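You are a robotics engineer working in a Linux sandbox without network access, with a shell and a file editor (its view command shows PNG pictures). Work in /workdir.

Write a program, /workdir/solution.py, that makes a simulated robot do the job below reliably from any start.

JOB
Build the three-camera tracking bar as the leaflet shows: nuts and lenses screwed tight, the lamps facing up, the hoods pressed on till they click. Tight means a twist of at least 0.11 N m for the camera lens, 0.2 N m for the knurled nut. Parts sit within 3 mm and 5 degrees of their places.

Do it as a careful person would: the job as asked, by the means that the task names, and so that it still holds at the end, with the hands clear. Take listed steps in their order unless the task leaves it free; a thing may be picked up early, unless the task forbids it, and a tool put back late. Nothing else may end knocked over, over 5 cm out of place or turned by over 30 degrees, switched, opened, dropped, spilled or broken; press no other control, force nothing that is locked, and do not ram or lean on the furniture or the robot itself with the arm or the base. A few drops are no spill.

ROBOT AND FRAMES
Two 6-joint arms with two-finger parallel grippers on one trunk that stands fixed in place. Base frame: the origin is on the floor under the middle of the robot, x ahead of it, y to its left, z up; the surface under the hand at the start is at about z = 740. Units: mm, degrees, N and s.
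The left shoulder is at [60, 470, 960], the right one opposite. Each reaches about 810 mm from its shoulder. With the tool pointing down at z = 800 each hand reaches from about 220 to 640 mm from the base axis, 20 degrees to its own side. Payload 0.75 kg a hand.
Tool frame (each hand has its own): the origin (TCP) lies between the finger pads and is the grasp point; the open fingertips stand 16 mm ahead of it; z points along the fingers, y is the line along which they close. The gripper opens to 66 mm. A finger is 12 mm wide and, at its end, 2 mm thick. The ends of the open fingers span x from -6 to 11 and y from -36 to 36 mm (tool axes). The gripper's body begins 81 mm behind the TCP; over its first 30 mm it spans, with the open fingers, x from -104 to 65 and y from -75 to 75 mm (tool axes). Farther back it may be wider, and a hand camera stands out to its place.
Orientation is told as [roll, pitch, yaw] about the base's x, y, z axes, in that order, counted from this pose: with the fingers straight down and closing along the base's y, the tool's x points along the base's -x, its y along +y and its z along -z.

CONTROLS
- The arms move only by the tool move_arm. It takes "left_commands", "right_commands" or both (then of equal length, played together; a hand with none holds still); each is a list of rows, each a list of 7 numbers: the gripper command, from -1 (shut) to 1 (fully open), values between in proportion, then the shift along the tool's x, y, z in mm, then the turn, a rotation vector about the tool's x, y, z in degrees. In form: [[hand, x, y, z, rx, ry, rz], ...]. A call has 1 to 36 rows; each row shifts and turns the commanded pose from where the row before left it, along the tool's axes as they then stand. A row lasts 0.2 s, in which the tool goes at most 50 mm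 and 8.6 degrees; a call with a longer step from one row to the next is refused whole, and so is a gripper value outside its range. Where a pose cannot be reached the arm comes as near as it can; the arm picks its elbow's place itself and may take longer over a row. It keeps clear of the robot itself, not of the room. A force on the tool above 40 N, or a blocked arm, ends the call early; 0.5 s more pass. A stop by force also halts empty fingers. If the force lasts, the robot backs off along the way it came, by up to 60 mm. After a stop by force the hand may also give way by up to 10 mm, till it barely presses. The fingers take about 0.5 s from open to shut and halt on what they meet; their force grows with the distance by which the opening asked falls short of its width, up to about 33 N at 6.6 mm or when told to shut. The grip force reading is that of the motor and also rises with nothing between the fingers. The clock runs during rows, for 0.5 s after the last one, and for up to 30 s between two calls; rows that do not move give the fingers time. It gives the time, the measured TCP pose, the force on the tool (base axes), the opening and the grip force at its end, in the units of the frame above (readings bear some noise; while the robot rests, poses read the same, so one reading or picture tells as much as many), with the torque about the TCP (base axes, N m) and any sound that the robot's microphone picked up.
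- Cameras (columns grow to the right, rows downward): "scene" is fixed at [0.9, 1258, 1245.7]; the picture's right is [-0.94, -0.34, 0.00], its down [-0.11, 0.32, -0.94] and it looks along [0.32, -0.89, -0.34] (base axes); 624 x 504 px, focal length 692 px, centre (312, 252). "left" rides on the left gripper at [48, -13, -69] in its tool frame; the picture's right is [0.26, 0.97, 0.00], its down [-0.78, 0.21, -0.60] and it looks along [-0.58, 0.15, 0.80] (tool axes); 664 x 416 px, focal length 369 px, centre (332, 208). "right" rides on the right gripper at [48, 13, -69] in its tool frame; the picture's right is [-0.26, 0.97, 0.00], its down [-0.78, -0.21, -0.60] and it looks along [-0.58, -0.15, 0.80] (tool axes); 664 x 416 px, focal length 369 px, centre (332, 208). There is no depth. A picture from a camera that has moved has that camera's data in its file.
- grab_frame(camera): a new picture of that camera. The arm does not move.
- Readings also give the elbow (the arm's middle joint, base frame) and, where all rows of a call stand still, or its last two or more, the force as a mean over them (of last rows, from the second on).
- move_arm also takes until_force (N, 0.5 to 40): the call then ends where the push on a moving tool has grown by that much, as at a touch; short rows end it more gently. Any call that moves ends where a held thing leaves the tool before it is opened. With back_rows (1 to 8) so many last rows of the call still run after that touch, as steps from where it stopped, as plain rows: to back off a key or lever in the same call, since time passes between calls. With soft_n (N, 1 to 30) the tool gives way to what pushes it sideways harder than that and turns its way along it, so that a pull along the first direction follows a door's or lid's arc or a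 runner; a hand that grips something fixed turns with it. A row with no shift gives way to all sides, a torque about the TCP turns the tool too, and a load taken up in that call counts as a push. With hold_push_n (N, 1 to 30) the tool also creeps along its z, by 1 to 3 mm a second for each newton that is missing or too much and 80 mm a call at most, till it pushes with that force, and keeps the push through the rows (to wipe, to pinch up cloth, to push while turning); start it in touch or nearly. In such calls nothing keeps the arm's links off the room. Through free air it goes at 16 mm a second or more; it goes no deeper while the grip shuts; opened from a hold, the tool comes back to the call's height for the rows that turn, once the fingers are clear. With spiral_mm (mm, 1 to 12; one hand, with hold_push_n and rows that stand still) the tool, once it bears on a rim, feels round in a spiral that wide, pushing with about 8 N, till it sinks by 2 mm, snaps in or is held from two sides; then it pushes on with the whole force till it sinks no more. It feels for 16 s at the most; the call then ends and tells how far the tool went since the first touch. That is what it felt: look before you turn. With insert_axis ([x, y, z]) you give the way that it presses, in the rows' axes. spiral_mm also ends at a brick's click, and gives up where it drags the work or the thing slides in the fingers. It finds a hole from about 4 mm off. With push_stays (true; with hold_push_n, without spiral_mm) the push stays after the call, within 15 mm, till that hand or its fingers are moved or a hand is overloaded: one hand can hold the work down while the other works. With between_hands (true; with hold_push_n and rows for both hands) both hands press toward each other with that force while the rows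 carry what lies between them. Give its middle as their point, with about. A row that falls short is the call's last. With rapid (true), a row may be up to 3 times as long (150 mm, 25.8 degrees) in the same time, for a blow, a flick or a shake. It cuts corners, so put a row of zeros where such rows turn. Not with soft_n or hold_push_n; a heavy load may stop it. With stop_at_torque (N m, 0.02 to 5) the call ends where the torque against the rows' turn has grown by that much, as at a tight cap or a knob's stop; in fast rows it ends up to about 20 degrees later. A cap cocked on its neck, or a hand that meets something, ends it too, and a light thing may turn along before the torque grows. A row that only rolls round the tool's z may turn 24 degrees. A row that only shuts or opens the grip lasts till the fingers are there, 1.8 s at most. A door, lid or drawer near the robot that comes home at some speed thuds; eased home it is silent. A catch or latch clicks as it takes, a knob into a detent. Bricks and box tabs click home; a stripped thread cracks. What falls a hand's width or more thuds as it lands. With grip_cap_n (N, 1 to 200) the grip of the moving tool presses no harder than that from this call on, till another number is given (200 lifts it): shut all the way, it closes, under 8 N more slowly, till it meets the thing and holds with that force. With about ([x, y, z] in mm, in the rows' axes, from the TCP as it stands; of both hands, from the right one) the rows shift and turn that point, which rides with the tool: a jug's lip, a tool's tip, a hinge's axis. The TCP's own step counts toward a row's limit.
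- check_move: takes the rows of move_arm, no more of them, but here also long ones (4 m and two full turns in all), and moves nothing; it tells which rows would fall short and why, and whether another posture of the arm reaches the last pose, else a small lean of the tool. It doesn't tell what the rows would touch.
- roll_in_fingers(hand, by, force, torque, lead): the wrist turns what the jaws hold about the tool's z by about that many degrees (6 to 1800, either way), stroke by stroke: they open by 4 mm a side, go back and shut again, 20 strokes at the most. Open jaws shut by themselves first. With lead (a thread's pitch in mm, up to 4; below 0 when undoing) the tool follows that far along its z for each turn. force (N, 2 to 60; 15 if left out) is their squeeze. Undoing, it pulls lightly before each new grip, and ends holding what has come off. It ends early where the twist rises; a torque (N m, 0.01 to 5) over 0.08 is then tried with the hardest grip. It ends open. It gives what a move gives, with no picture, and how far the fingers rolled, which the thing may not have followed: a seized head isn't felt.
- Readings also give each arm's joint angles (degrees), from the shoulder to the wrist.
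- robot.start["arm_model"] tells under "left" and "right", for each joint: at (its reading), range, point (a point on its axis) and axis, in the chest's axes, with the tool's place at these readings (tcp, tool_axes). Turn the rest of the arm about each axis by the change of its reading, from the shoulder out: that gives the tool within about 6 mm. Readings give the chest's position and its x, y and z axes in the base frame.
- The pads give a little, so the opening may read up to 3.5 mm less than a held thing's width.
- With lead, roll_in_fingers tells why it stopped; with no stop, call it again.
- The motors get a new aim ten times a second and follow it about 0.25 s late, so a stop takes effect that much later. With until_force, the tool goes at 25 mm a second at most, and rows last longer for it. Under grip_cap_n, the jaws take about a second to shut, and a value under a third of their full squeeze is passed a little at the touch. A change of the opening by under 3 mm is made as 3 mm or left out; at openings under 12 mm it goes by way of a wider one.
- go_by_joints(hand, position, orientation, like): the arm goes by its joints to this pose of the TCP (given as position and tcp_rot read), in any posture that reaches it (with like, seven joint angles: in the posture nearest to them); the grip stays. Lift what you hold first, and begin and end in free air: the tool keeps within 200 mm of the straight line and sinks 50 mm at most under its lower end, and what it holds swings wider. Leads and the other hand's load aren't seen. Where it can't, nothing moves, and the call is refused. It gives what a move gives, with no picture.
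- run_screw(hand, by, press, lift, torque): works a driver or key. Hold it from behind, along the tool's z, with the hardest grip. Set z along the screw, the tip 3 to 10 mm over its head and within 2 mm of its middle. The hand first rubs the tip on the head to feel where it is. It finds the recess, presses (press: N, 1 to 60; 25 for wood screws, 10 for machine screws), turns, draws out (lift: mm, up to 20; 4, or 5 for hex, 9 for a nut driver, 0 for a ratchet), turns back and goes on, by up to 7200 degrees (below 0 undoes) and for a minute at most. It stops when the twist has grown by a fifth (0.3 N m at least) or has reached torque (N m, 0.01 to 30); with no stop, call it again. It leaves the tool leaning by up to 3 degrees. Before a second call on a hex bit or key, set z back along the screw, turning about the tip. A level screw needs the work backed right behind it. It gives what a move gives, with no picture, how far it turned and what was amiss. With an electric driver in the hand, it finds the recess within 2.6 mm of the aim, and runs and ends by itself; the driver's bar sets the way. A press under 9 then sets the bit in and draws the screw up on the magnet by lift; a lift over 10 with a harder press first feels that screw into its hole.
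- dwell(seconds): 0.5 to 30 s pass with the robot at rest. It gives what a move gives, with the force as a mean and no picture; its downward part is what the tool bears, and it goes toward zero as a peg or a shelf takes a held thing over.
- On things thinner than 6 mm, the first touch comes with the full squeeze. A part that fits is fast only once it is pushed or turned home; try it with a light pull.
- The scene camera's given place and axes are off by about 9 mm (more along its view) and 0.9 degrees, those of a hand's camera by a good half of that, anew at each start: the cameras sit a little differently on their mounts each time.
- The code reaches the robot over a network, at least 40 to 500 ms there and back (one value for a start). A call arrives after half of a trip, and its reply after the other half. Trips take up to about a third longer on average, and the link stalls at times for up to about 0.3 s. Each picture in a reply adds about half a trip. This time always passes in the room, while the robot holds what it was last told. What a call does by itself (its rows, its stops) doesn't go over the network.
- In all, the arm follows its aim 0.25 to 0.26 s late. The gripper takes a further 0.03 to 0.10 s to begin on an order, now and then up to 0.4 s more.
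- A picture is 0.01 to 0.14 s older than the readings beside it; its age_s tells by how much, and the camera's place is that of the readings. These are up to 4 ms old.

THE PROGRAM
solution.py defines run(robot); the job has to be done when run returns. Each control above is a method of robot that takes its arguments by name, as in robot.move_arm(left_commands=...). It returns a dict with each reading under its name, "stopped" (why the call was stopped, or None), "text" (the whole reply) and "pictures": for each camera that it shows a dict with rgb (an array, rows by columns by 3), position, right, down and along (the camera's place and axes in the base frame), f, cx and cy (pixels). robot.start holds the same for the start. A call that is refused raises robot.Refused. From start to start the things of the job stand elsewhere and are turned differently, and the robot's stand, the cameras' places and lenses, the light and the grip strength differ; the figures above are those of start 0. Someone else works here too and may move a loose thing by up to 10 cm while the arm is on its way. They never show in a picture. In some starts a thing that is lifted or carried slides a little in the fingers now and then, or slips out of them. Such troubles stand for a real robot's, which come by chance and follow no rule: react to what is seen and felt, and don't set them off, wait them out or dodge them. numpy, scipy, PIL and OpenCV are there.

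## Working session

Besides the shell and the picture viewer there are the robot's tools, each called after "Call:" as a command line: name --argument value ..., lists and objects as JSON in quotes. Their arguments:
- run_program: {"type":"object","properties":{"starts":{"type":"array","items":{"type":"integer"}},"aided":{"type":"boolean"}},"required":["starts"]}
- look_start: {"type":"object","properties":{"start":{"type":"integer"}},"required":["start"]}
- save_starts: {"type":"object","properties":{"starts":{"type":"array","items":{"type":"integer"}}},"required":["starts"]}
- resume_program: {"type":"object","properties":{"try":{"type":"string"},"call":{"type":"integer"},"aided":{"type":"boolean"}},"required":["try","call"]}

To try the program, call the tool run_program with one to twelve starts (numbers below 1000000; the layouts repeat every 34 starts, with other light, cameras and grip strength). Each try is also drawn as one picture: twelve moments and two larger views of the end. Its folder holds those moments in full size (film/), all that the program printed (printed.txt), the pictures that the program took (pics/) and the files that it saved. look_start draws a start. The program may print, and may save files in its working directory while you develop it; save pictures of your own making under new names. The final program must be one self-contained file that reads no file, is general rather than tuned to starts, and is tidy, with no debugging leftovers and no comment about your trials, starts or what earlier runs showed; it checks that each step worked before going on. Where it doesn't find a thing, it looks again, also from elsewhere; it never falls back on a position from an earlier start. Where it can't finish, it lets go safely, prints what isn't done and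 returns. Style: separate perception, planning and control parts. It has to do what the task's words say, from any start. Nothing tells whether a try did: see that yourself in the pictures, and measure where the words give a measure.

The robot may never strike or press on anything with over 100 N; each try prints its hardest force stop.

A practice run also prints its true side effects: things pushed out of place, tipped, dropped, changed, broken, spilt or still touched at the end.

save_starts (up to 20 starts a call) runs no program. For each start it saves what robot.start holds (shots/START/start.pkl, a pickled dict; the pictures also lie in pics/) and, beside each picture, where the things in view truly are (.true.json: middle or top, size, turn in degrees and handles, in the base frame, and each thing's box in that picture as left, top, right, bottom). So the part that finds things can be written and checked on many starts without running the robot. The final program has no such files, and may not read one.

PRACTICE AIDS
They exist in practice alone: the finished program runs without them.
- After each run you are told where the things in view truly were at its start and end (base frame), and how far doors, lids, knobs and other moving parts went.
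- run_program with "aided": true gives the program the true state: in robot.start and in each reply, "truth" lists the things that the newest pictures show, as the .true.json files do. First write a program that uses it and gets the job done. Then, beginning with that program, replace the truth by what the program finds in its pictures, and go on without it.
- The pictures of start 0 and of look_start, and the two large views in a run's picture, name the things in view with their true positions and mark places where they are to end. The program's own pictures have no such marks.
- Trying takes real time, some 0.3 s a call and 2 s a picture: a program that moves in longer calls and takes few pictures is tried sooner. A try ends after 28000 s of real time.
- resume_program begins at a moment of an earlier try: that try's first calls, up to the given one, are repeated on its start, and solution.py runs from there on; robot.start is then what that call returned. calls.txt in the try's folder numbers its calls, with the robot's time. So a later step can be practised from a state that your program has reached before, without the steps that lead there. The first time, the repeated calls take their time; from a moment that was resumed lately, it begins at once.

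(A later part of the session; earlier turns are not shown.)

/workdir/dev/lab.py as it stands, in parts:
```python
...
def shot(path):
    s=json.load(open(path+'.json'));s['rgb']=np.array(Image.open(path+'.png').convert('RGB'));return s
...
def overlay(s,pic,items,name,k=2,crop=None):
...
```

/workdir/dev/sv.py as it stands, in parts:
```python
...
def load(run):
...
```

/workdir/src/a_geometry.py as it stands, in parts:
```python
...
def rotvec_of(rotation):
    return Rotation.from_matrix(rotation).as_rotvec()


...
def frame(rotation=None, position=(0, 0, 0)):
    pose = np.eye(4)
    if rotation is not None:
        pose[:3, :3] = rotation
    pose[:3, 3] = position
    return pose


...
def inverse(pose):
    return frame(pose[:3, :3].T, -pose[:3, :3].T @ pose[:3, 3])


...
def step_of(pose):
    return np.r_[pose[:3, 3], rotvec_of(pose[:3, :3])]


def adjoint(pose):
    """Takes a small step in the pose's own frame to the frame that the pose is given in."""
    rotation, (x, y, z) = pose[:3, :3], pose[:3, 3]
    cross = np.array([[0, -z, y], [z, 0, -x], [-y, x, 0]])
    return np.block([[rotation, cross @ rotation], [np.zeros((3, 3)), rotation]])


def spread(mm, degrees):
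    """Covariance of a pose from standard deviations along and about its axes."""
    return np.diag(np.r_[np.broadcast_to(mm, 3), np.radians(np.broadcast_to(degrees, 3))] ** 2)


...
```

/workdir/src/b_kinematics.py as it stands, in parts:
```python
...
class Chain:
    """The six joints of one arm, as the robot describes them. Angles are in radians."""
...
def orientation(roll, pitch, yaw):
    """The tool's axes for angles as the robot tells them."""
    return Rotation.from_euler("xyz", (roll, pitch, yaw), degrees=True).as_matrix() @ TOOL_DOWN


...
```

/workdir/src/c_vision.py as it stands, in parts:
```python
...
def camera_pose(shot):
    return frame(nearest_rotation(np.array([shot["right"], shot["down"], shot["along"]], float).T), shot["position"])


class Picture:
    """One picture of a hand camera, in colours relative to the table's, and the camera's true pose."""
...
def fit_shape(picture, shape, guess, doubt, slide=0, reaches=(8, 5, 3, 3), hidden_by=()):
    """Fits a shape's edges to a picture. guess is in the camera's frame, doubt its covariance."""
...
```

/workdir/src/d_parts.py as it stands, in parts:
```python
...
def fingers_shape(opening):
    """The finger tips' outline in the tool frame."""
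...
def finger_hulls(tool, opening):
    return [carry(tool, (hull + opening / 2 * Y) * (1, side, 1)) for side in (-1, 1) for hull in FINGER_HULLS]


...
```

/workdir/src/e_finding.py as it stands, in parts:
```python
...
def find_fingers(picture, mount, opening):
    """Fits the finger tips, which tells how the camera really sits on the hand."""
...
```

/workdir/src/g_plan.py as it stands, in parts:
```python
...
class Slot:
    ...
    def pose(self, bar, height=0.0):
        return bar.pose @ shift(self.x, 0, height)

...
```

Call:
run_program --starts '[216,217,218,219,220,221,222,223,224,225,226,227]' --aided true

```text
start 216: the program ran to its end; ended at 1981 s after 1059 calls; force stops 0; side effects: none; picture: runs/041_start216/film.png
truly, at the start (base frame, mm): tracker chassis middle [430.0, -50.0, 770.0], turned -90.0 degrees; tracker cover middle [557.0, 4.0, 758.0], turned 89.0 degrees; tracker camera middle [590.0, 343.0, 758.0], turned 137.0 degrees; lamp ring middle [326.0, -355.0, 745.0], turned 40.0 degrees; tracker camera middle [394.0, 274.0, 758.0], turned -159.0 degrees; lamp ring middle [279.0, -164.0, 745.0], turned 111.0 degrees; tracker camera middle [339.0, 400.0, 758.0], turned -107.0 degrees; lamp ring middle [569.0, -457.0, 745.0], turned 91.0 degrees; camera lens middle [309.0, 316.0, 754.0], turned 141.0 degrees; lens hood middle [295.0, -456.0, 758.0], turned 102.0 degrees; camera lens middle [466.0, 222.0, 754.0], turned -76.0 degrees; lens hood middle [494.0, -498.0, 758.0], turned 9.0 degrees; camera lens middle [322.0, 24.0, 754.0], turned -22.0 degrees; lens hood middle [455.0, -353.0, 758.0], turned 156.0 degrees; knurled nut middle [289.0, 128.0, 748.0], turned 22.0 degrees; knurled nut middle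 [309.0, -90.0, 748.0], turned 4.0 degrees
truly, at the end (base frame, mm): tracker chassis middle [422.0, -44.0, 770.0], turned -89.0 degrees; tracker cover middle [423.0, -45.0, 769.0], turned 91.0 degrees; lamp ring middle [420.0, 116.0, 789.0], turned 168.0 degrees; camera lens middle [419.0, 116.0, 798.0], turned -122.0 degrees; lens hood middle [426.0, -205.0, 802.0], turned 101.0 degrees; camera lens middle [422.0, -44.0, 798.0], turned 112.0 degrees; lens hood middle [423.0, -45.0, 802.0], turned 9.0 degrees; camera lens middle [425.0, -204.0, 798.0], turned -160.0 degrees; lens hood middle [420.0, 115.0, 802.0], turned -100.0 degrees; knurled nut middle [421.0, 36.0, 792.0], turned 62.0 degrees; knurled nut middle [424.0, -124.0, 792.0], turned -87.0 degrees
Trying anew: the lens is not seen where it should be.
The tracking bar is built.

start 217: the program ran to its end; ended at 25 s after 12 calls; force stops 0; side effects: none; picture: runs/041_start217/film.png
truly, at the start (base frame, mm): tracker chassis middle [445.0, 57.0, 770.0], turned -93.0 degrees; tracker cover middle [591.0, 77.0, 758.0], turned -97.0 degrees; tracker camera middle [311.0, 174.0, 758.0], turned 126.0 degrees; lamp ring middle [550.0, -268.0, 745.0], turned -3.0 degrees; tracker camera middle [542.0, 371.0, 758.0], turned -117.0 degrees; lamp ring middle [445.0, -355.0, 745.0], turned 73.0 degrees; tracker camera middle [431.0, 442.0, 758.0], turned 178.0 degrees; lamp ring middle [347.0, -325.0, 745.0], turned 33.0 degrees; camera lens middle [340.0, 312.0, 754.0], turned -61.0 degrees; lens hood middle [342.0, -63.0, 758.0], turned -17.0 degrees; camera lens middle [496.0, 509.0, 754.0], turned 143.0 degrees; lens hood middle [402.0, -242.0, 758.0], turned -96.0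 degrees; camera lens middle [538.0, 447.0, 754.0], turned 38.0 degrees; lens hood middle [669.0, -384.0, 758.0], turned -29.0 degrees; knurled nut middle [460.0, 344.0, 748.0], turned -64.0 degrees; knurled nut middle [362.0, -163.0, 748.0], turned 171.0 degrees
truly, at the end (base frame, mm): tracker chassis middle [445.0, 57.0, 770.0], turned -93.0 degrees; tracker cover middle [591.0, 77.0, 758.0], turned -97.0 degrees; tracker camera middle [311.0, 174.0, 758.0], turned 126.0 degrees; lamp ring middle [550.0, -268.0, 745.0], turned -3.0 degrees; tracker camera middle [542.0, 371.0, 758.0], turned -117.0 degrees; lamp ring middle [445.0, -355.0, 745.0], turned 73.0 degrees; tracker camera middle [431.0, 442.0, 758.0], turned 178.0 degrees; lamp ring middle [347.0, -325.0, 745.0], turned 33.0 degrees; camera lens middle [340.0, 312.0, 754.0], turned -61.0 degrees; lens hood middle [342.0, -63.0, 758.0], turned -17.0 degrees; camera lens middle [496.0, 509.0, 754.0], turned 143.0 degrees; lens hood middle [402.0, -242.0, 758.0], turned -96.0 degrees; camera lens middle [538.0, 447.0, 754.0], turned 38.0 degrees; lens hood middle [669.0, -384.0, 758.0], turned -29.0 degrees; knurled nut middle [460.0, 344.0, 748.0], turned -64.0 degrees; knurled nut middle [362.0, -163.0, 748.0], turned 171.0 degrees
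Giving up: the left camera finds no chassis.
Not fitted: camera, camera, camera, cover, nut, nut, lens, lens, lens, lamp ring, lamp ring, lamp ring, hood, hood, hood.

start 218: the program ran to its end; ended at 2679 s after 1151 calls; force stops 0; side effects: none; picture: runs/041_start218/film.png
truly, at the start (base frame, mm): tracker chassis middle [556.0, -36.0, 770.0], turned -88.0 degrees; tracker cover middle [678.0, -98.0, 758.0], turned -90.0 degrees; tracker camera middle [399.0, -64.0, 758.0], turned 125.0 degrees; lamp ring middle [417.0, -515.0, 745.0], turned -50.0 degrees; tracker camera middle [478.0, -16.0, 758.0], turned -168.0 degrees; lamp ring middle [557.0, -311.0, 745.0], turned -99.0 degrees; tracker camera middle [462.0, 206.0, 758.0], turned 107.0 degrees; lamp ring middle [457.0, -246.0, 745.0], turned -14.0 degrees; camera lens middle [735.0, 409.0, 754.0], turned -158.0 degrees; lens hood middle [400.0, -393.0, 758.0], turned 89.0 degrees; camera lens middle [386.0, 174.0, 754.0], turned -167.0 degrees; lens hood middle [526.0, -421.0, 758.0], turned 110.0 degrees; camera lens middle [488.0, 316.0, 754.0], turned -106.0 degrees; lens hood middle [431.0, -151.0, 758.0], turned -99.0 degrees; knurled nut middle [439.0, 84.0, 748.0], turned -38.0 degrees; knurled nut middle [371.0, 112.0, 748.0], turned 108.0 degrees
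truly, at the end (base frame, mm): tracker chassis middle [435.0, 36.0, 770.0], turned -91.0 degrees; tracker cover middle [434.0, 36.0, 769.0], turned -91.0 degrees; tracker camera middle [435.0, 36.0, 769.0], turned 179.0 degrees; lamp ring middle [432.0, -125.0, 789.0], turned -49.0 degrees; lamp ring middle [434.0, 35.0, 789.0], turned -67.0 degrees; camera lens middle [435.0, 36.0, 798.0], turned -96.0 degrees; lens hood middle [436.0, 196.0, 802.0], turned 108.0 degrees; camera lens middle [437.0, 196.0, 798.0], turned 136.0 degrees; lens hood middle [434.0, 36.0, 802.0], turned 155.0 degrees; camera lens middle [433.0, -124.0, 798.0], turned 61.0 degrees; lens hood middle [432.0, -124.0, 802.0], turned -140.0 degrees; knurled nut middle [434.0, -44.0, 792.0], turned -56.0 degrees; knurled nut middle [436.0, 116.0, 792.0], turned 136.0 degrees
Trying anew: the hood is not seen where it should be.
The tracking bar is built.

start 219: the program ran to its end; ended at 2118 s after 1074 calls; force stops 0; side effects: none; picture: runs/041_start219/film.png
truly, at the start (base frame, mm): tracker chassis middle [472.0, -40.0, 770.0], turned -90.0 degrees; tracker cover middle [604.0, 7.0, 758.0], turned -103.0 degrees; tracker camera middle [671.0, 370.0, 758.0], turned 55.0 degrees; lamp ring middle [423.0, -391.0, 745.0], turned -13.0 degrees; tracker camera middle [526.0, 354.0, 758.0], turned -149.0 degrees; lamp ring middle [383.0, -319.0, 745.0], turned -105.0 degrees; tracker camera middle [518.0, 264.0, 758.0], turned -89.0 degrees; lamp ring middle [670.0, -275.0, 745.0], turned -41.0 degrees; camera lens middle [358.0, 107.0, 754.0], turned 25.0 degrees; lens hood middle [587.0, -364.0, 758.0], turned -126.0 degrees; camera lens middle [404.0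, 219.0, 754.0], turned 61.0 degrees; lens hood middle [354.0, -215.0, 758.0], turned -125.0 degrees; camera lens middle [401.0, 301.0, 754.0], turned -23.0 degrees; lens hood middle [514.0, -480.0, 758.0], turned -159.0 degrees; knurled nut middle [371.0, -60.0, 748.0], turned -177.0 degrees; knurled nut middle [374.0, -105.0, 748.0], turned -173.0 degrees
truly, at the end (base frame, mm): tracker chassis middle [430.0, -46.0, 770.0], turned -90.0 degrees; tracker cover middle [430.0, -45.0, 769.0], turned -90.0 degrees; tracker camera middle [430.0, 114.0, 769.0], turned -90.0 degrees; lamp ring middle [430.0, 115.0, 789.0], turned -84.0 degrees; camera lens middle [429.0, -206.0, 798.0], turned -131.0 degrees; lens hood middle [430.0, -45.0, 802.0], turned -141.0 degrees; camera lens middle [430.0, -46.0, 798.0], turned 66.0 degrees; lens hood middle [431.0, 115.0, 802.0], turned -71.0 degrees; camera lens middle [430.0, 114.0, 798.0], turned -131.0 degrees; lens hood middle [430.0, -205.0, 802.0], turned -159.0 degrees; knurled nut middle [430.0, 34.0, 792.0], turned 151.0 degrees; knurled nut middle [430.0, -126.0, 792.0], turned -27.0 degrees
Trying anew: the camera is not seen where it should be.
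Trying anew: the lens lies otherwise than planned for.
Trying anew: the lens is not seen where it should be.
The tracking bar is built.

start 220: the program ran to its end; ended at 2194 s after 1164 calls; force stops 0; side effects: none; picture: runs/041_start220/film.png
truly, at the start (base frame, mm): tracker chassis middle [434.0, -45.0, 770.0], turned -87.0 degrees; tracker cover middle [636.0, -110.0, 758.0], turned -84.0 degrees; tracker camera middle [471.0, 370.0, 758.0], turned 128.0 degrees; lamp ring middle [748.0, -328.0, 745.0], turned -110.0 degrees; tracker camera middle [321.0, 203.0, 758.0], turned -86.0 degrees; lamp ring middle [334.0, -256.0, 745.0], turned -37.0 degrees; tracker camera middle [311.0, 344.0, 758.0], turned -79.0 degrees; lamp ring middle [686.0, -422.0, 745.0], turned 110.0 degrees; camera lens middle [536.0, 293.0, 754.0], turned 25.0 degrees; lens hood middle [485.0, -367.0, 758.0], turned 113.0 degrees; camera lens middle [393.0, 292.0, 754.0], turned 89.0 degrees; lens hood middle [457.0, -493.0, 758.0], turned -27.0 degrees; camera lens middle [322.0, 47.0, 754.0], turned 164.0 degrees; lens hood middle [575.0, -370.0, 758.0], turned 12.0 degrees; knurled nut middle [349.0, -25.0, 748.0], turned 12.0 degrees; knurled nut middle [550.0, -27.0, 748.0], turned -27.0 degrees
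truly, at the end (base frame, mm): tracker chassis middle [431.0, -46.0, 770.0], turned -87.0 degrees; tracker cover middle [430.0, -47.0, 769.0], turned -87.0 degrees; tracker camera middle [422.0, 114.0, 769.0], turned -177.0 degrees; lamp ring middle [422.0, 113.0, 789.0], turned 8.0 degrees; camera lens middle [431.0, -47.0, 798.0], turned 23.0 degrees; lens hood middle [422.0, 113.0, 802.0], turned -142.0 degrees; camera lens middle [422.0, 114.0, 798.0], turned -118.0 degrees; lens hood middle [438.0, -207.0, 802.0], turned -28.0 degrees; camera lens middle [440.0, -206.0, 798.0], turned 112.0 degrees; lens hood middle [430.0, -47.0, 802.0], turned -4.0 degrees; knurled nut middle [427.0, 34.0, 792.0], turned 39.0 degrees; knurled nut middle [435.0, -126.0, 792.0], turned -136.0 degrees
Trying anew: the chassis is not seen where it should be.
Trying anew: the lamp ring is not seen where it should be.
Trying anew: the lamp ring lies otherwise than planned for.
Trying anew: the lamp ring lies otherwise than planned for.
The tracking bar is built.

start 221: the program ran to its end; ended at 2108 s after 1111 calls; force stops 0; side effects: none; picture: runs/041_start221/film.png
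truly, at the start (base frame, mm): tracker chassis middle [448.0, -53.0, 770.0], turned -98.0 degrees; tracker cover middle [586.0, -116.0, 758.0], turned -93.0 degrees; tracker camera middle [278.0, -50.0, 758.0], turned -13.0 degrees; lamp ring middle [299.0, -292.0, 745.0], turned 155.0 degrees; tracker camera middle [643.0, 351.0, 758.0], turned -5.0 degrees; lamp ring middle [514.0, -407.0, 745.0], turned 26.0 degrees; tracker camera middle [316.0, 36.0, 758.0], turned 151.0 degrees; lamp ring middle [413.0, -517.0, 745.0], turned -51.0 degrees; camera lens middle [326.0, 131.0, 754.0], turned 40.0 degrees; lens hood middle [394.0, -325.0, 758.0], turned -165.0 degrees; camera lens middle [686.0, 221.0, 754.0], turned -88.0 degrees; lens hood middle [322.0, -203.0, 758.0], turned -143.0 degrees; camera lens middle [602.0, 283.0, 754.0], turned -114.0 degrees; lens hood middle [347.0, -426.0, 758.0], turned 16.0 degrees; knurled nut middle [451.0, 299.0, 748.0], turned -169.0 degrees; knurled nut middle [343.0, -34.0, 748.0], turned 31.0 degrees
truly, at the end (base frame, mm): tracker chassis middle [418.0, -42.0, 770.0], turned -90.0 degrees; tracker cover middle [418.0, -41.0, 769.0], turned -90.0 degrees; lamp ring middle [419.0, 118.0, 789.0], turned -111.0 degrees; camera lens middle [418.0, 118.0, 798.0], turned 165.0 degrees; lens hood middle [418.0, -41.0, 802.0], turned 166.0 degrees; camera lens middle [417.0, -42.0, 798.0], turned -110.0 degrees; lens hood middle [419.0, 119.0, 802.0], turned -68.0 degrees; camera lens middle [417.0, -202.0, 798.0], turned 17.0 degrees; lens hood middle [417.0, -201.0, 802.0], turned 2.0 degrees; knurled nut middle [418.0, 38.0, 792.0], turned -168.0 degrees; knurled nut middle [417.0, -122.0, 792.0], turned -44.0 degrees
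Trying anew: stopped in row 6 (left hand): the held thing left the tool; the commanded pose is now the measured one.
While getting the left hand clear: the camera has slipped out of the fingers.
Trying anew: stopped in row 7 (right hand): the held thing left the tool; the commanded pose is now the measured one.
While getting the right hand clear: the lens has slipped out of the fingers.
The tracking bar is built.

start 222: the program ran to its end; ended at 2204 s after 1193 calls; force stops 2, the hardest at 42 N; side effects: none; picture: runs/041_start222/film.png
truly, at the start (base frame, mm): tracker chassis middle [505.0, 40.0, 770.0], turned -90.0 degrees; tracker cover middle [628.0, 19.0, 758.0], turned -94.0 degrees; tracker camera middle [373.0, 320.0, 758.0], turned -68.0 degrees; lamp ring middle [586.0, -262.0, 745.0], turned 119.0 degrees; tracker camera middle [391.0, 213.0, 758.0], turned 103.0 degrees; lamp ring middle [628.0, -334.0, 745.0], turned -65.0 degrees; tracker camera middle [591.0, 316.0, 758.0], turned -125.0 degrees; lamp ring middle [517.0, -447.0, 745.0], turned 69.0 degrees; camera lens middle [651.0, 413.0, 754.0], turned -19.0 degrees; lens hood middle [361.0, -130.0, 758.0], turned 178.0 degrees; camera lens middle [721.0, 299.0, 754.0], turned -80.0 degrees; lens hood middle [342.0, -208.0, 758.0], turned 8.0 degrees; camera lens middle [550.0, 410.0, 754.0], turned -94.0 degrees; lens hood middle [400.0, -420.0, 758.0], turned 11.0 degrees; knurled nut middle [319.0, -25.0, 748.0], turned 99.0 degrees; knurled nut middle [446.0, -227.0, 748.0], turned -114.0 degrees
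truly, at the end (base frame, mm): tracker chassis middle [439.0, 36.0, 770.0], turned -92.0 degrees; tracker cover middle [438.0, 36.0, 769.0], turned -92.0 degrees; lamp ring middle [438.0, 35.0, 789.0], turned -34.0 degrees; tracker camera middle [439.0, 36.0, 769.0], turned -92.0 degrees; camera lens middle [443.0, 196.0, 798.0], turned -145.0 degrees; lens hood middle [443.0, 196.0, 802.0], turned -77.0 degrees; camera lens middle [439.0, 36.0, 798.0], turned 165.0 degrees; lens hood middle [438.0, 36.0, 802.0], turned 30.0 degrees; lens hood middle [433.0, -124.0, 802.0], turned -5.0 degrees; knurled nut middle [441.0, 116.0, 792.0], turned 126.0 degrees; knurled nut middle [436.0, -44.0, 792.0], turned -160.0 degrees
Trying anew: the camera is not seen where it should be.
Trying anew: the lens is not seen where it should be.
Trying anew: the hood is not seen where it should be.
Trying anew: stopped in row 5 (left hand): the force on the tool passed its limit at 42 N (the readings are from after the stop); the commanded pose is now the measured one.
Trying anew: stopped in row 3 (left hand): the force on the tool passed its limit at 40 N (the readings are from after the stop); the commanded pose is now the measured one.
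The tracking bar is built.

start 223: the program ran to its end; ended at 2130 s after 1110 calls; force stops 0; side effects: none; picture: runs/041_start223/film.png
truly, at the start (base frame, mm): tracker chassis middle [498.0, 74.0, 770.0], turned -92.0 degrees; tracker cover middle [631.0, 100.0, 758.0], turned -95.0 degrees; tracker camera middle [539.0, 444.0, 758.0], turned 122.0 degrees; lamp ring middle [428.0, -359.0, 745.0], turned 81.0 degrees; tracker camera middle [456.0, 345.0, 758.0], turned -58.0 degrees; lamp ring middle [404.0, 117.0, 745.0], turned -141.0 degrees; tracker camera middle [318.0, 208.0, 758.0], turned 100.0 degrees; lamp ring middle [396.0, -151.0, 745.0], turned 60.0 degrees; camera lens middle [418.0, 234.0, 754.0], turned -91.0 degrees; lens hood middle [397.0, -230.0, 758.0], turned 178.0 degrees; camera lens middle [343.0, 283.0, 754.0], turned 90.0 degrees; lens hood middle [710.0, -359.0, 758.0], turned 95.0 degrees; camera lens middle [649.0, 393.0, 754.0], turned -138.0 degrees; lens hood middle [557.0, -318.0, 758.0], turned -171.0 degrees; knurled nut middle [416.0, 184.0, 748.0], turned -169.0 degrees; knurled nut middle [387.0, -86.0, 748.0], turned -103.0 degrees
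truly, at the end (base frame, mm): tracker chassis middle [437.0, 36.0, 770.0], turned -89.0 degrees; tracker cover middle [438.0, 36.0, 769.0], turned -89.0 degrees; tracker camera middle [437.0, 36.0, 769.0], turned 91.0 degrees; lamp ring middle [437.0, 36.0, 789.0], turned 44.0 degrees; camera lens middle [434.0, 196.0, 798.0], turned -131.0 degrees; lens hood middle [434.0, 196.0, 802.0], turned -92.0 degrees; camera lens middle [440.0, -124.0, 798.0], turned 39.0 degrees; lens hood middle [441.0, -124.0, 802.0], turned 81.0 degrees; camera lens middle [437.0, 36.0, 798.0], turned -160.0 degrees; lens hood middle [438.0, 36.0, 802.0], turned -141.0 degrees; knurled nut middle [435.0, 116.0, 792.0], turned -148.0 degrees; knurled nut middle [439.0, -44.0, 792.0], turned -177.0 degrees
The tracking bar is built.

start 224: the program ran to its end; ended at 1954 s after 1070 calls; force stops 0; side effects: none; picture: runs/041_start224/film.png
truly, at the start (base frame, mm): tracker chassis middle [449.0, 9.0, 770.0], turned -92.0 degrees; tracker cover middle [566.0, 7.0, 758.0], turned -86.0 degrees; tracker camera middle [340.0, -39.0, 758.0], turned 49.0 degrees; lamp ring middle [383.0, -417.0, 745.0], turned -87.0 degrees; tracker camera middle [367.0, 275.0, 758.0], turned 97.0 degrees; lamp ring middle [473.0, -310.0, 745.0], turned 134.0 degrees; tracker camera middle [355.0, 393.0, 758.0], turned -4.0 degrees; lamp ring middle [372.0, -298.0, 745.0], turned 55.0 degrees; camera lens middle [363.0, 182.0, 754.0], turned -91.0 degrees; lens hood middle [579.0, -396.0, 758.0], turned -128.0 degrees; camera lens middle [350.0, 463.0, 754.0], turned 157.0 degrees; lens hood middle [329.0, -121.0, 758.0], turned 79.0 degrees; camera lens middle [500.0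, 397.0, 754.0], turned 11.0 degrees; lens hood middle [594.0, -302.0, 758.0], turned -107.0 degrees; knurled nut middle [357.0, 122.0, 748.0], turned 56.0 degrees; knurled nut middle [314.0, -228.0, 748.0], turned -70.0 degrees
truly, at the end (base frame, mm): tracker chassis middle [436.0, 40.0, 770.0], turned -92.0 degrees; tracker cover middle [437.0, 41.0, 769.0], turned -92.0 degrees; lamp ring middle [431.0, -119.0, 789.0], turned -104.0 degrees; lamp ring middle [436.0, 40.0, 789.0], turned 163.0 degrees; lamp ring middle [441.0, 199.0, 789.0], turned 145.0 degrees; camera lens middle [431.0, -120.0, 798.0], turned 23.0 degrees; lens hood middle [432.0, -119.0, 802.0], turned -144.0 degrees; camera lens middle [441.0, 200.0, 798.0], turned 169.0 degrees; lens hood middle [442.0, 200.0, 802.0], turned 141.0 degrees; camera lens middle [436.0, 40.0, 798.0], turned -122.0 degrees; lens hood middle [437.0, 41.0, 802.0], turned -77.0 degrees; knurled nut middle [438.0, 120.0, 792.0], turned 83.0 degrees; knurled nut middle [433.0, -40.0, 792.0], turned -147.0 degrees
Trying anew: stopped in row 7 (left hand): the held thing left the tool; the commanded pose is now the measured one.
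While getting the left hand clear: the lens has slipped out of the fingers.
The tracking bar is built.

start 225: the program ran to its end; ended at 2075 s after 1144 calls; force stops 0; side effects: none; picture: runs/041_start225/film.png
truly, at the start (base frame, mm): tracker chassis middle [485.0, -5.0, 770.0], turned -94.0 degrees; tracker cover middle [628.0, 78.0, 758.0], turned -101.0 degrees; tracker camera middle [348.0, 51.0, 758.0], turned -83.0 degrees; lamp ring middle [366.0, -364.0, 745.0], turned 76.0 degrees; tracker camera middle [504.0, 251.0, 758.0], turned -106.0 degrees; lamp ring middle [362.0, -22.0, 745.0], turned -86.0 degrees; tracker camera middle [325.0, 486.0, 758.0], turned 60.0 degrees; lamp ring middle [652.0, -245.0, 745.0], turned -69.0 degrees; camera lens middle [384.0, 493.0, 754.0], turned 114.0 degrees; lens hood middle [635.0, -383.0, 758.0], turned -122.0 degrees; camera lens middle [342.0, 165.0, 754.0], turned 73.0 degrees; lens hood middle [367.0, -257.0, 758.0], turned -130.0 degrees; camera lens middle [531.0, 475.0, 754.0], turned 40.0 degrees; lens hood middle [465.0, -394.0, 758.0], turned -108.0 degrees; knurled nut middle [543.0, 362.0, 748.0], turned 34.0 degrees; knurled nut middle [396.0, -103.0, 748.0], turned 88.0 degrees
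truly, at the end (base frame, mm): tracker chassis middle [435.0, -37.0, 770.0], turned -84.0 degrees; tracker cover middle [436.0, -38.0, 769.0], turned -84.0 degrees; lamp ring middle [420.0, 122.0, 789.0], turned -72.0 degrees; lamp ring middle [436.0, -37.0, 789.0], turned -70.0 degrees; camera lens middle [435.0, -37.0, 798.0], turned 80.0 degrees; lens hood middle [436.0, -38.0, 802.0], turned -120.0 degrees; lens hood middle [451.0, -197.0, 802.0], turned -165.0 degrees; camera lens middle [420.0, 122.0, 798.0], turned 148.0 degrees; lens hood middle [421.0, 121.0, 802.0], turned -4.0 degrees; knurled nut middle [427.0, 42.0, 792.0], turned 16.0 degrees
Trying anew: stopped in row 6 (left hand): the held thing left the tool; the commanded pose is now the measured one.
While getting the left hand clear: the camera has slipped out of the fingers.
Trying anew: the lamp ring lies otherwise than planned for.
Trying anew: the hood is not seen where it should be.
Trying anew: the hood did not click.
The tracking bar is built.

start 226: the program ran to its end; ended at 2105 s after 1171 calls; force stops 4, the hardest at 44 N; side effects: tr cover is still touched; tr hood2 is still touched; picture: runs/041_start226/film.png
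truly, at the start (base frame, mm): tracker chassis middle [430.0, -50.0, 770.0], turned -90.0 degrees; tracker cover middle [560.0, -12.0, 758.0], turned -105.0 degrees; tracker camera middle [348.0, 65.0, 758.0], turned -12.0 degrees; lamp ring middle [620.0, -380.0, 745.0], turned -147.0 degrees; tracker camera middle [567.0, 353.0, 758.0], turned -119.0 degrees; lamp ring middle [531.0, -286.0, 745.0], turned -92.0 degrees; tracker camera middle [312.0, 299.0, 758.0], turned -178.0 degrees; lamp ring middle [502.0, -535.0, 745.0], turned -36.0 degrees; camera lens middle [402.0, 402.0, 754.0], turned 96.0 degrees; lens hood middle [309.0, -336.0, 758.0], turned 20.0 degrees; camera lens middle [347.0, 159.0, 754.0], turned -127.0 degrees; lens hood middle [310.0, -147.0, 758.0], turned 110.0 degrees; camera lens middle [388.0, 348.0, 754.0], turned -24.0 degrees; lens hood middle [501.0, -448.0, 758.0], turned -77.0 degrees; knurled nut middle [266.0, 8.0, 748.0], turned 50.0 degrees; knurled nut middle [403.0, -335.0, 748.0], turned -163.0 degrees
truly, at the end (base frame, mm): tracker chassis middle [429.0, -52.0, 770.0], turned -90.0 degrees; tracker cover middle [430.0, -51.0, 769.0], turned -90.0 degrees; lamp ring middle [428.0, -52.0, 790.0], turned 150.0 degrees; lamp ring middle [430.0, 108.0, 789.0], turned 13.0 degrees; tracker camera middle [429.0, -52.0, 769.0], turned 90.0 degrees; camera lens middle [430.0, 108.0, 798.0], turned 135.0 degrees; lens hood middle [430.0, -211.0, 802.0], turned -10.0 degrees; lens hood middle [430.0, 109.0, 802.0], turned -173.0 degrees; camera lens middle [429.0, -52.0, 798.0], turned 29.0 degrees; lens hood middle [426.0, -55.0, 804.0], turned -75.0 degrees; knurled nut middle [430.0, 28.0, 792.0], turned 92.0 degrees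; knurled nut middle [429.0, -132.0, 792.0], turned 150.0 degrees; tracker leaflet middle [803.0, -100.0, 873.0], turned -88.0 degrees
Trying anew: stopped in row 5 (right hand): the force on the tool passed its limit at 44 N (the readings are from after the stop); the commanded pose is now the measured one.
Trying anew: the hood did not click.
Trying anew: the hood did not click.
Trying anew: the hood did not click.
Trying anew: stopped in row 5 (right hand): the force on the tool passed its limit at 43 N (the readings are from after the stop); the commanded pose is now the measured one.
Trying anew: stopped in row 5 (right hand): the force on the tool passed its limit at 41 N (the readings are from after the stop); the commanded pose is now the measured one.
Trying anew: stopped in row 5 (right hand): the force on the tool passed its limit at 41 N (the readings are from after the stop); the commanded pose is now the measured one.
dev abort

start 227: the program ran to its end; ended at 2488 s after 1209 calls; force stops 0; side effects: none; picture: runs/041_start227/film.png
truly, at the start (base frame, mm): tracker chassis middle [514.0, 32.0, 770.0], turned -92.0 degrees; tracker cover middle [643.0, 65.0, 758.0], turned -84.0 degrees; tracker camera middle [508.0, 441.0, 758.0], turned -15.0 degrees; lamp ring middle [597.0, -249.0, 745.0], turned -154.0 degrees; tracker camera middle [661.0, 316.0, 758.0], turned -96.0 degrees; lamp ring middle [422.0, -97.0, 745.0], turned 170.0 degrees; tracker camera middle [557.0, 295.0, 758.0], turned -159.0 degrees; lamp ring middle [589.0, -375.0, 745.0], turned 93.0 degrees; camera lens middle [413.0, 335.0, 754.0], turned 133.0 degrees; lens hood middle [408.0, -308.0, 758.0], turned 53.0 degrees; camera lens middle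 [321.0, 483.0, 754.0], turned -173.0 degrees; lens hood middle [498.0, -327.0, 758.0], turned -157.0 degrees; camera lens middle [518.0, 356.0, 754.0], turned -179.0 degrees; lens hood middle [704.0, -210.0, 758.0], turned -87.0 degrees; knurled nut middle [435.0, 145.0, 748.0], turned -105.0 degrees; knurled nut middle [427.0, 269.0, 748.0], turned 144.0 degrees
truly, at the end (base frame, mm): tracker chassis middle [419.0, -44.0, 770.0], turned -87.0 degrees; tracker cover middle [419.0, -44.0, 769.0], turned -88.0 degrees; lamp ring middle [412.0, 116.0, 789.0], turned -47.0 degrees; tracker camera middle [412.0, 116.0, 769.0], turned -88.0 degrees; lamp ring middle [418.0, -45.0, 789.0], turned 93.0 degrees; camera lens middle [426.0, -204.0, 798.0], turned 97.0 degrees; lens hood middle [412.0, 116.0, 802.0], turned 127.0 degrees; camera lens middle [412.0, 116.0, 798.0], turned 89.0 degrees; lens hood middle [425.0, -204.0, 802.0], turned -172.0 degrees; camera lens middle [419.0, -45.0, 798.0], turned 24.0 degrees; lens hood middle [419.0, -44.0, 802.0], turned -95.0 degrees; knurled nut middle [416.0, 36.0, 792.0], turned -80.0 degrees; knurled nut middle [423.0, -124.0, 792.0], turned 33.0 degrees
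Trying anew: the camera is not seen where it should be.
Trying anew: the lens is not seen where it should be.
The tracking bar is built.
```

```bash
cd /workdir
cat runs/041_start217/out.txt; cat runs/041_start217/calls.txt | cut -c1-100; ls runs/041_start217/pics; cd runs/041_start217/pics; python -c "
import cv2,glob,numpy as np
f=sorted(glob.glob('*left.png'));ims=[cv2.resize(cv2.imread(x),None,fx=.7,fy=.7) for x in f][:6];ims+=[0*ims[0]]*(-len(ims)%3)
cv2.imwrite('/workdir/view/m.png',np.vstack([np.hstack(ims[i:i+3]) for i in range(0,len(ims),3)]))"
```

```text
  SETBACK <run_path>.Stuck: the left camera finds no chassis
END calls 12 t 25 real 35
1 3.6 s move_arm
2 6.3 s move_arm
3 6.5 s grab_frame
4 9.6 s move_arm
5 9.7 s grab_frame
6 14.0 s move_arm
7 14.2 s grab_frame
8 17.0 s move_arm
9 17.2 s grab_frame
10 21.4 s move_arm
11 21.5 s grab_frame
12 25.4 s move_arm
000_left.json
000_left.png
000_right.json
000_right.png
000_scene.json
000_scene.png
004_left.json
004_left.png
006_left.json
006_left.png
009_left.json
009_left.png
011_left.json
011_left.png
014_left.json
014_left.png
```

View /workdir/view/m.png

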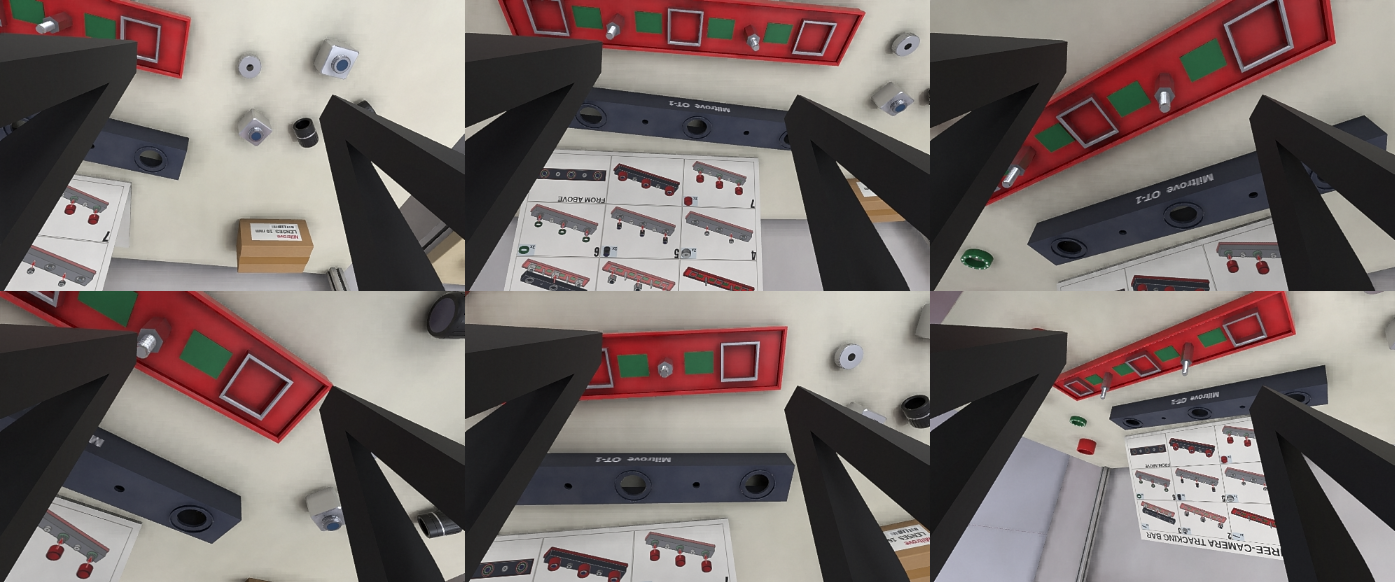

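```bash
cd /workdir/dev && cat > r1.py <<'E'
from lab import *
import e_finding
run=sys.argv[1];ims=[]
S=pickle.load(open('/workdir/shots/0/start.pkl','rb'))
for f in sorted(glob.glob(f'/workdir/runs/{run}/pics/*_left.png'))[:6]:
    s=shot(f[:-4]);ch=Chain(S['arm_model']['left'],frame(np.transpose(S['chest axes']),S['chest position']))
    if 'mount' not in dir():
        print({k:v for k,v in s.items() if k!='rgb'})
        mount=inverse(frame(orientation(*S['left_tcp_rot']),S['left_position']))@camera_pose(S['pictures']['left'])
    tool=camera_pose(s)@inverse(mount);pic=Picture(s,camera_pose(s),finger_hulls(tool,66))
    pic.free=np.ones_like(pic.free)
    doubt = adjoint(mount) @ spread((4, 4, 8), 0.3) @ adjoint(mount).T
    fit = fit_shape(pic, fingers_shape(66), inverse(mount), doubt, reaches=(60, 40, 25, 12, 6, 3, 3))
    print(fit.support,fit.count,step_of(inverse(mount)@inverse(fit.pose)))
    overlay(s,pic,[(fingers_shape(66),pic.pose@fit.pose,[]),(fingers_shape(66),tool,[])],'/tmp/o.png',k=1);ims.append(cv2.imread('/tmp/o.png'))
ims=ims[1:5];cv2.imwrite('/workdir/view/m.png',np.vstack([np.hstack(ims[i:i+2]) for i in range(0,len(ims),2)]))
E
python r1.py 041_start217; grep -h '^cal' ../runs/04[1]*/out.txt ../runs/03[58]*/out.txt | sed 's/\[(.*)\]//' | awk '{print $2,$3,$(NF-3),$(NF-2),$(NF-1),$NF}' | tr '\n' ';' | cut -c1-2500
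```

```text
{'position': [350.6, 287.0, 1063.5], 'right': [-0.2521, 0.9677, 0.0139], 'down': [0.7871, 0.1966, 0.5847], 'along': [0.563, 0.1583, -0.8112], 'f': 368.8, 'cx': 332.0, 'cy': 208.0, 'age_s': 0.11}
0.7986187592034072 124.0 [-0.3  5.2  7.6 -0.  -0.  -0. ]
0.8818795557169358 124.0 [-0.7  5.4  7.5 -0.   0.  -0. ]
0.9435483870967742 124.0 [-0.8  5.3  7.5 -0.   0.  -0. ]
0.9396281604111588 124.0 [-0.7  5.4  7.6 -0.   0.  -0. ]
0.9279534273734453 124.0 [-0.7  5.3  7.5 -0.   0.  -0. ]
0.8951612903225806 124.0 [-0.8  5.3  7.5 -0.   0.  -0. ]
left 3 [ 0.1 1.4 -3.9];right 3 1.3] [-1.5 -0.7 5.7];left 3 3.9] [-0.8 0.1 -9.9];right 3 4.6] [-4.1 -1.3 1.9];left 3 [ 3.8 1.3 -3.2];right 3 1.9] [-1.8 -2.3 -5.6];left 3 4.3 -6.4 -1. ];right 3 0.3] [-7.8 0.3 2.9];left 3 1.8] [-2.4 -3.4 11.9];right 3 [ 4.5 4. -3.1];left 3 [ 4. -2.2 -9.2];right 3 [ 6.3 -0.6 0.4];left 3 -3.4] [-1.7 -2.1 9.4];right 3 [ -5.7 2.6 -13.9];left 3 0.1] [-5.8 6.4 -6.3];right 3 ] [-5.3 4.1 7.5];left 3 -0.9] [-0.2 2.3 4.7];right 3 1.4] [0.7 1. 6.2];left 3 [ 3.2 -1.2 -0.4];right 3 -1.8] [-3.7 -2.9 6.6];left 3 -0.3] [1.7 4.2 2.9];right 3 [ 0.7 -3.5 14.2];left 3 1.4] [-4.1 1.2 -6.9];right 3 1.4] [-3. 0.6 -2.7];left 3 2.7] [1. 2.8 0.1];right 3 2.5] [-1.1 1.7 -6.8];left 3 [ 1. -0.6 10.8];right 3 -0.7] [-1.8 -5.7 0.7];left 3 [ 2.9 -1.2 -0.1];right 3 -1.5] [-4. -3.4 13.5];left 3 [ 0. 1.6 -2.9];right 3 -4.7] [4.5 3.7 2.2];left 3 [ 3.3 -5.9 -7.5];right 3 [ 0.4 -5. -4.4];left 3 ] [-2.3 6.8 -0.4];right 3 [ 2. -4. 9.];left 3 [ 3.8 -4.8 -10.9];right 3 2.3] [-4.1 -3.7 4.8];left 2 -0.9] [-0.1 5.2 9.8];right 3 0.9] [-4.6 -0.2 4.6];left 3 [ 2.5 -4.4 -0.8];right 3 -1.1] [-1.4 -1.5 2.3];left 3 2.1] [-3.3 -1.1 5.5];right 3 [ 3.5 -0.5 0.5];left 3 [ 1.4 -1.2 -3.1];right 3 3.3] [-0.9 -5.3 0.3];left 3 [ 1.8 -2.6 1.7];right 3 [-4.5 -4.3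 -9. ];left 3 ] [-1.8 -4.1 3.9];right 3 3.2] [-1.9 -1.9 6.7];left 3 3.5] [-2. 2.1 -0.3];right 3 [ 1.5 -1.6 -1.5];left 3 4.2 -2.9 -16. ];right 3 1.5] [-1.3 -2. -5.1];left 3 -3.9] [-1.9 -2.8 3.3];right 3 0.2] [-1.4 -0.8 6.8];left 3 [-0.3 2. 12. ];right 3 2.3] [-1.7 -1.5 1.8];left 3 -0.2] [-5.4 -2.4 0.1];right 3 [ 4. -0.4 3.2];left 3 4.2 -10.5 -1. ];right 3 [ 4.6 -1.6 4.7];left 3 ] [2. 0.5 7.6];right 3 1.5] [-3.1 -1.1 2.4];left 3 -1.1] [-1.3 0.7 11.9];right 3 1.2] [-1.8 1.3 -8.6];
```

View /workdir/view/m.png

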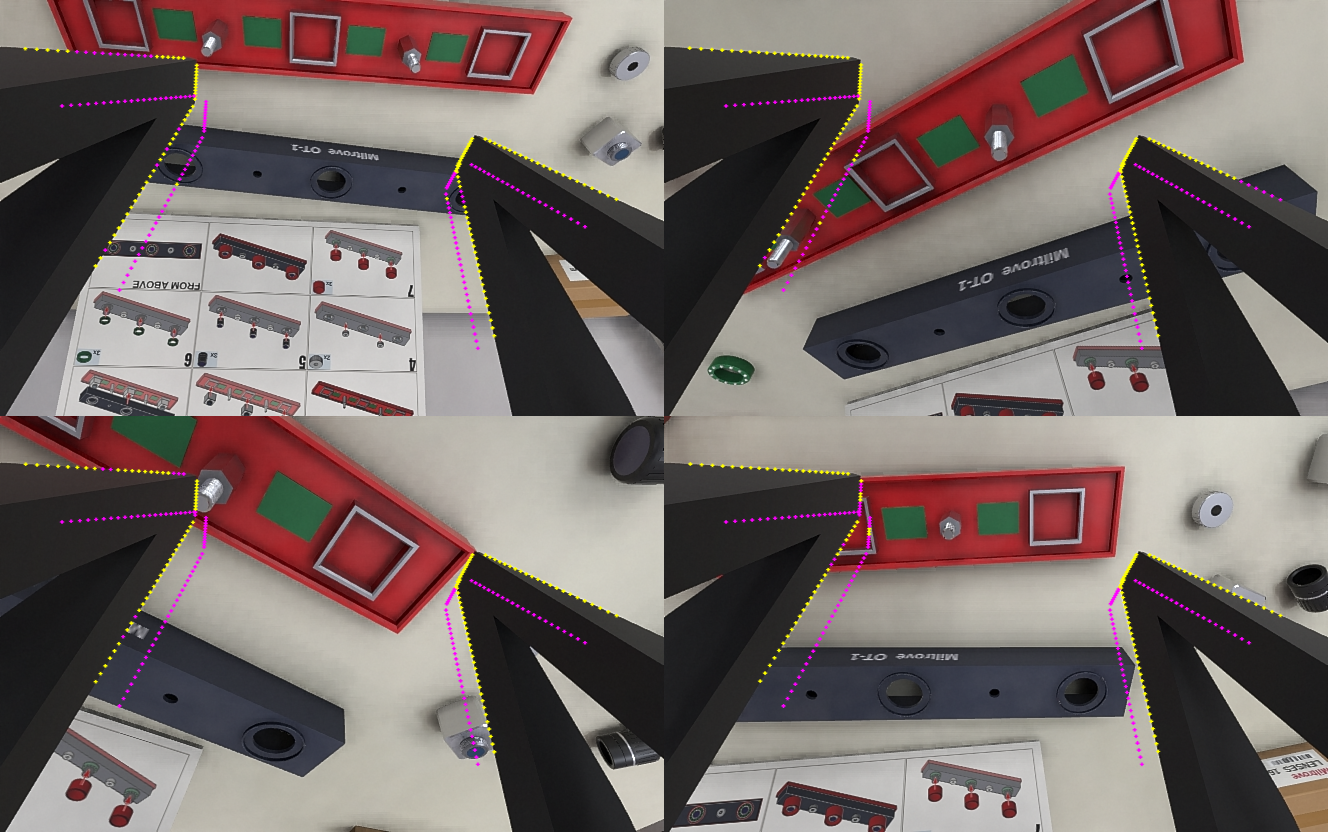

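Call:
save_starts --starts '[217,300,301,302,303,304,305,306,307,308,309,310,311,312,313,314,315,316,317,318]'

```text
shots/217: start.pkl, pics/000_scene.true.json, pics/000_right.true.json, pics/000_left.true.json
shots/300: start.pkl, pics/000_scene.true.json, pics/000_right.true.json, pics/000_left.true.json
shots/301: start.pkl, pics/000_scene.true.json, pics/000_right.true.json, pics/000_left.true.json
shots/302: start.pkl, pics/000_scene.true.json, pics/000_right.true.json, pics/000_left.true.json
shots/303: start.pkl, pics/000_scene.true.json, pics/000_right.true.json, pics/000_left.true.json
shots/304: start.pkl, pics/000_scene.true.json, pics/000_right.true.json, pics/000_left.true.json
shots/305: start.pkl, pics/000_scene.true.json, pics/000_right.true.json, pics/000_left.true.json
shots/306: start.pkl, pics/000_scene.true.json, pics/000_right.true.json, pics/000_left.true.json
shots/307: start.pkl, pics/000_scene.true.json, pics/000_right.true.json, pics/000_left.true.json
shots/308: start.pkl, pics/000_scene.true.json, pics/000_right.true.json, pics/000_left.true.json
shots/309: start.pkl, pics/000_scene.true.json, pics/000_right.true.json, pics/000_left.true.json
shots/310: start.pkl, pics/000_scene.true.json, pics/000_right.true.json, pics/000_left.true.json
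shots/311: start.pkl, pics/000_scene.true.json, pics/000_right.true.json, pics/000_left.true.json
shots/312: start.pkl, pics/000_scene.true.json, pics/000_right.true.json, pics/000_left.true.json
shots/313: start.pkl, pics/000_scene.true.json, pics/000_right.true.json, pics/000_left.true.json
shots/314: start.pkl, pics/000_scene.true.json, pics/000_right.true.json, pics/000_left.true.json
shots/315: start.pkl, pics/000_scene.true.json, pics/000_right.true.json, pics/000_left.true.json
shots/316: start.pkl, pics/000_scene.true.json, pics/000_right.true.json, pics/000_left.true.json
shots/317: start.pkl, pics/000_scene.true.json, pics/000_right.true.json, pics/000_left.true.json
shots/318: start.pkl, pics/000_scene.true.json, pics/000_right.true.json, pics/000_left.true.json
```

```bash
cd /workdir/dev && cat > r2.py <<'E'
"finger fit on the start pictures of all saved starts"
from lab import *
import e_finding
res=[]
for d in sorted(glob.glob('/workdir/shots/*'),key=lambda d:int(d.split('/')[-1])):
    S=pickle.load(open(d+'/start.pkl','rb'))
    for side in ('left','right'):
        s=S['pictures'][side];tool=frame(orientation(*S[side+'_tcp_rot']),S[side+'_position']);mount=inverse(tool)@camera_pose(s)
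        pic=Picture(s,camera_pose(s),finger_hulls(tool,S[side+'_opening']));t0=time.time()
        f=find_fingers(pic,mount,S[side+'_opening'])
        res.append((d.split('/')[-1],side[0],mount[:3,3],f and inverse(f.pose)[:3,3],f and f.support,rotvec_of(mount[:3,:3]),f and rotvec_of(inverse(f.pose)[:3,:3])))
print('fail',[(r[0],r[1]) for r in res if r[3] is None],len(res),round(time.time()-t0,2))
for sd in 'lr':
    g=np.array([r[2] for r in res if r[1]==sd]);t=np.array([r[3] for r in res if r[1]==sd and r[3] is not None]);d=np.array([r[3]-r[2] for r in res if r[1]==sd and r[3] is not None])
    print(sd,'given',g.mean(0),g.std(0),'fitted',t.mean(0),t.std(0),'diff',d.std(0),abs(d).max(0),'rot sd',np.degrees(np.std([r[5] for r in res if r[1]==sd],0)))
print([r[:5] for r in res if r[0]=='217'])
E
python r2.py; sed -i "s#shots/0/start.pkl#shots/'+run.split('start')[1]+'/start.pkl#" r1.py; python r1.py 041_start217 | tail -6
```

```text
fail [('217', 'l'), ('314', 'l')] 112 0.02
l given [ 47.7 -13.  -68.2] [0.9 0.9 0.6] fitted [ 48.2 -12.7 -68.1] [3.7 2.4 6. ] diff [4.  2.7 6.2] [11.3  6.  17.1] rot sd [0.1 0.1 0.1]
r given [ 47.9  12.6 -70. ] [0.3 0.3 0.2] fitted [ 48.4  12.7 -68.6] [4.2 2.9 4.7] diff [4.2 3.  4.8] [11.3  6.5 13.5] rot sd [0.1 0.1 0.1]
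[('217', 'l', array([ 49.1, -12.4, -68.1]), None, None), ('217', 'r', array([ 47.9,  12.7, -70.1]), array([ 44.5,  12.2, -70.4]), 1.0)]
0.7460880908497837 124.0 [-0.8  7.1  9.  -0.  -0.  -0. ]
0.5414117531702209 123.0 [-0.3  3.1 12.7 -0.  -0.  -0. ]
0.5595202309073274 123.0 [-0.4  4.  11.8 -0.  -0.  -0. ]
0.5536198846346038 123.0 [-0.3  3.6 12.2 -0.  -0.  -0. ]
0.5636715521792972 123.0 [-0.4  3.8 12.1 -0.  -0.  -0. ]
0.5761722132105159 123.0 [-0.4  4.3 11.6 -0.  -0.  -0. ]
```

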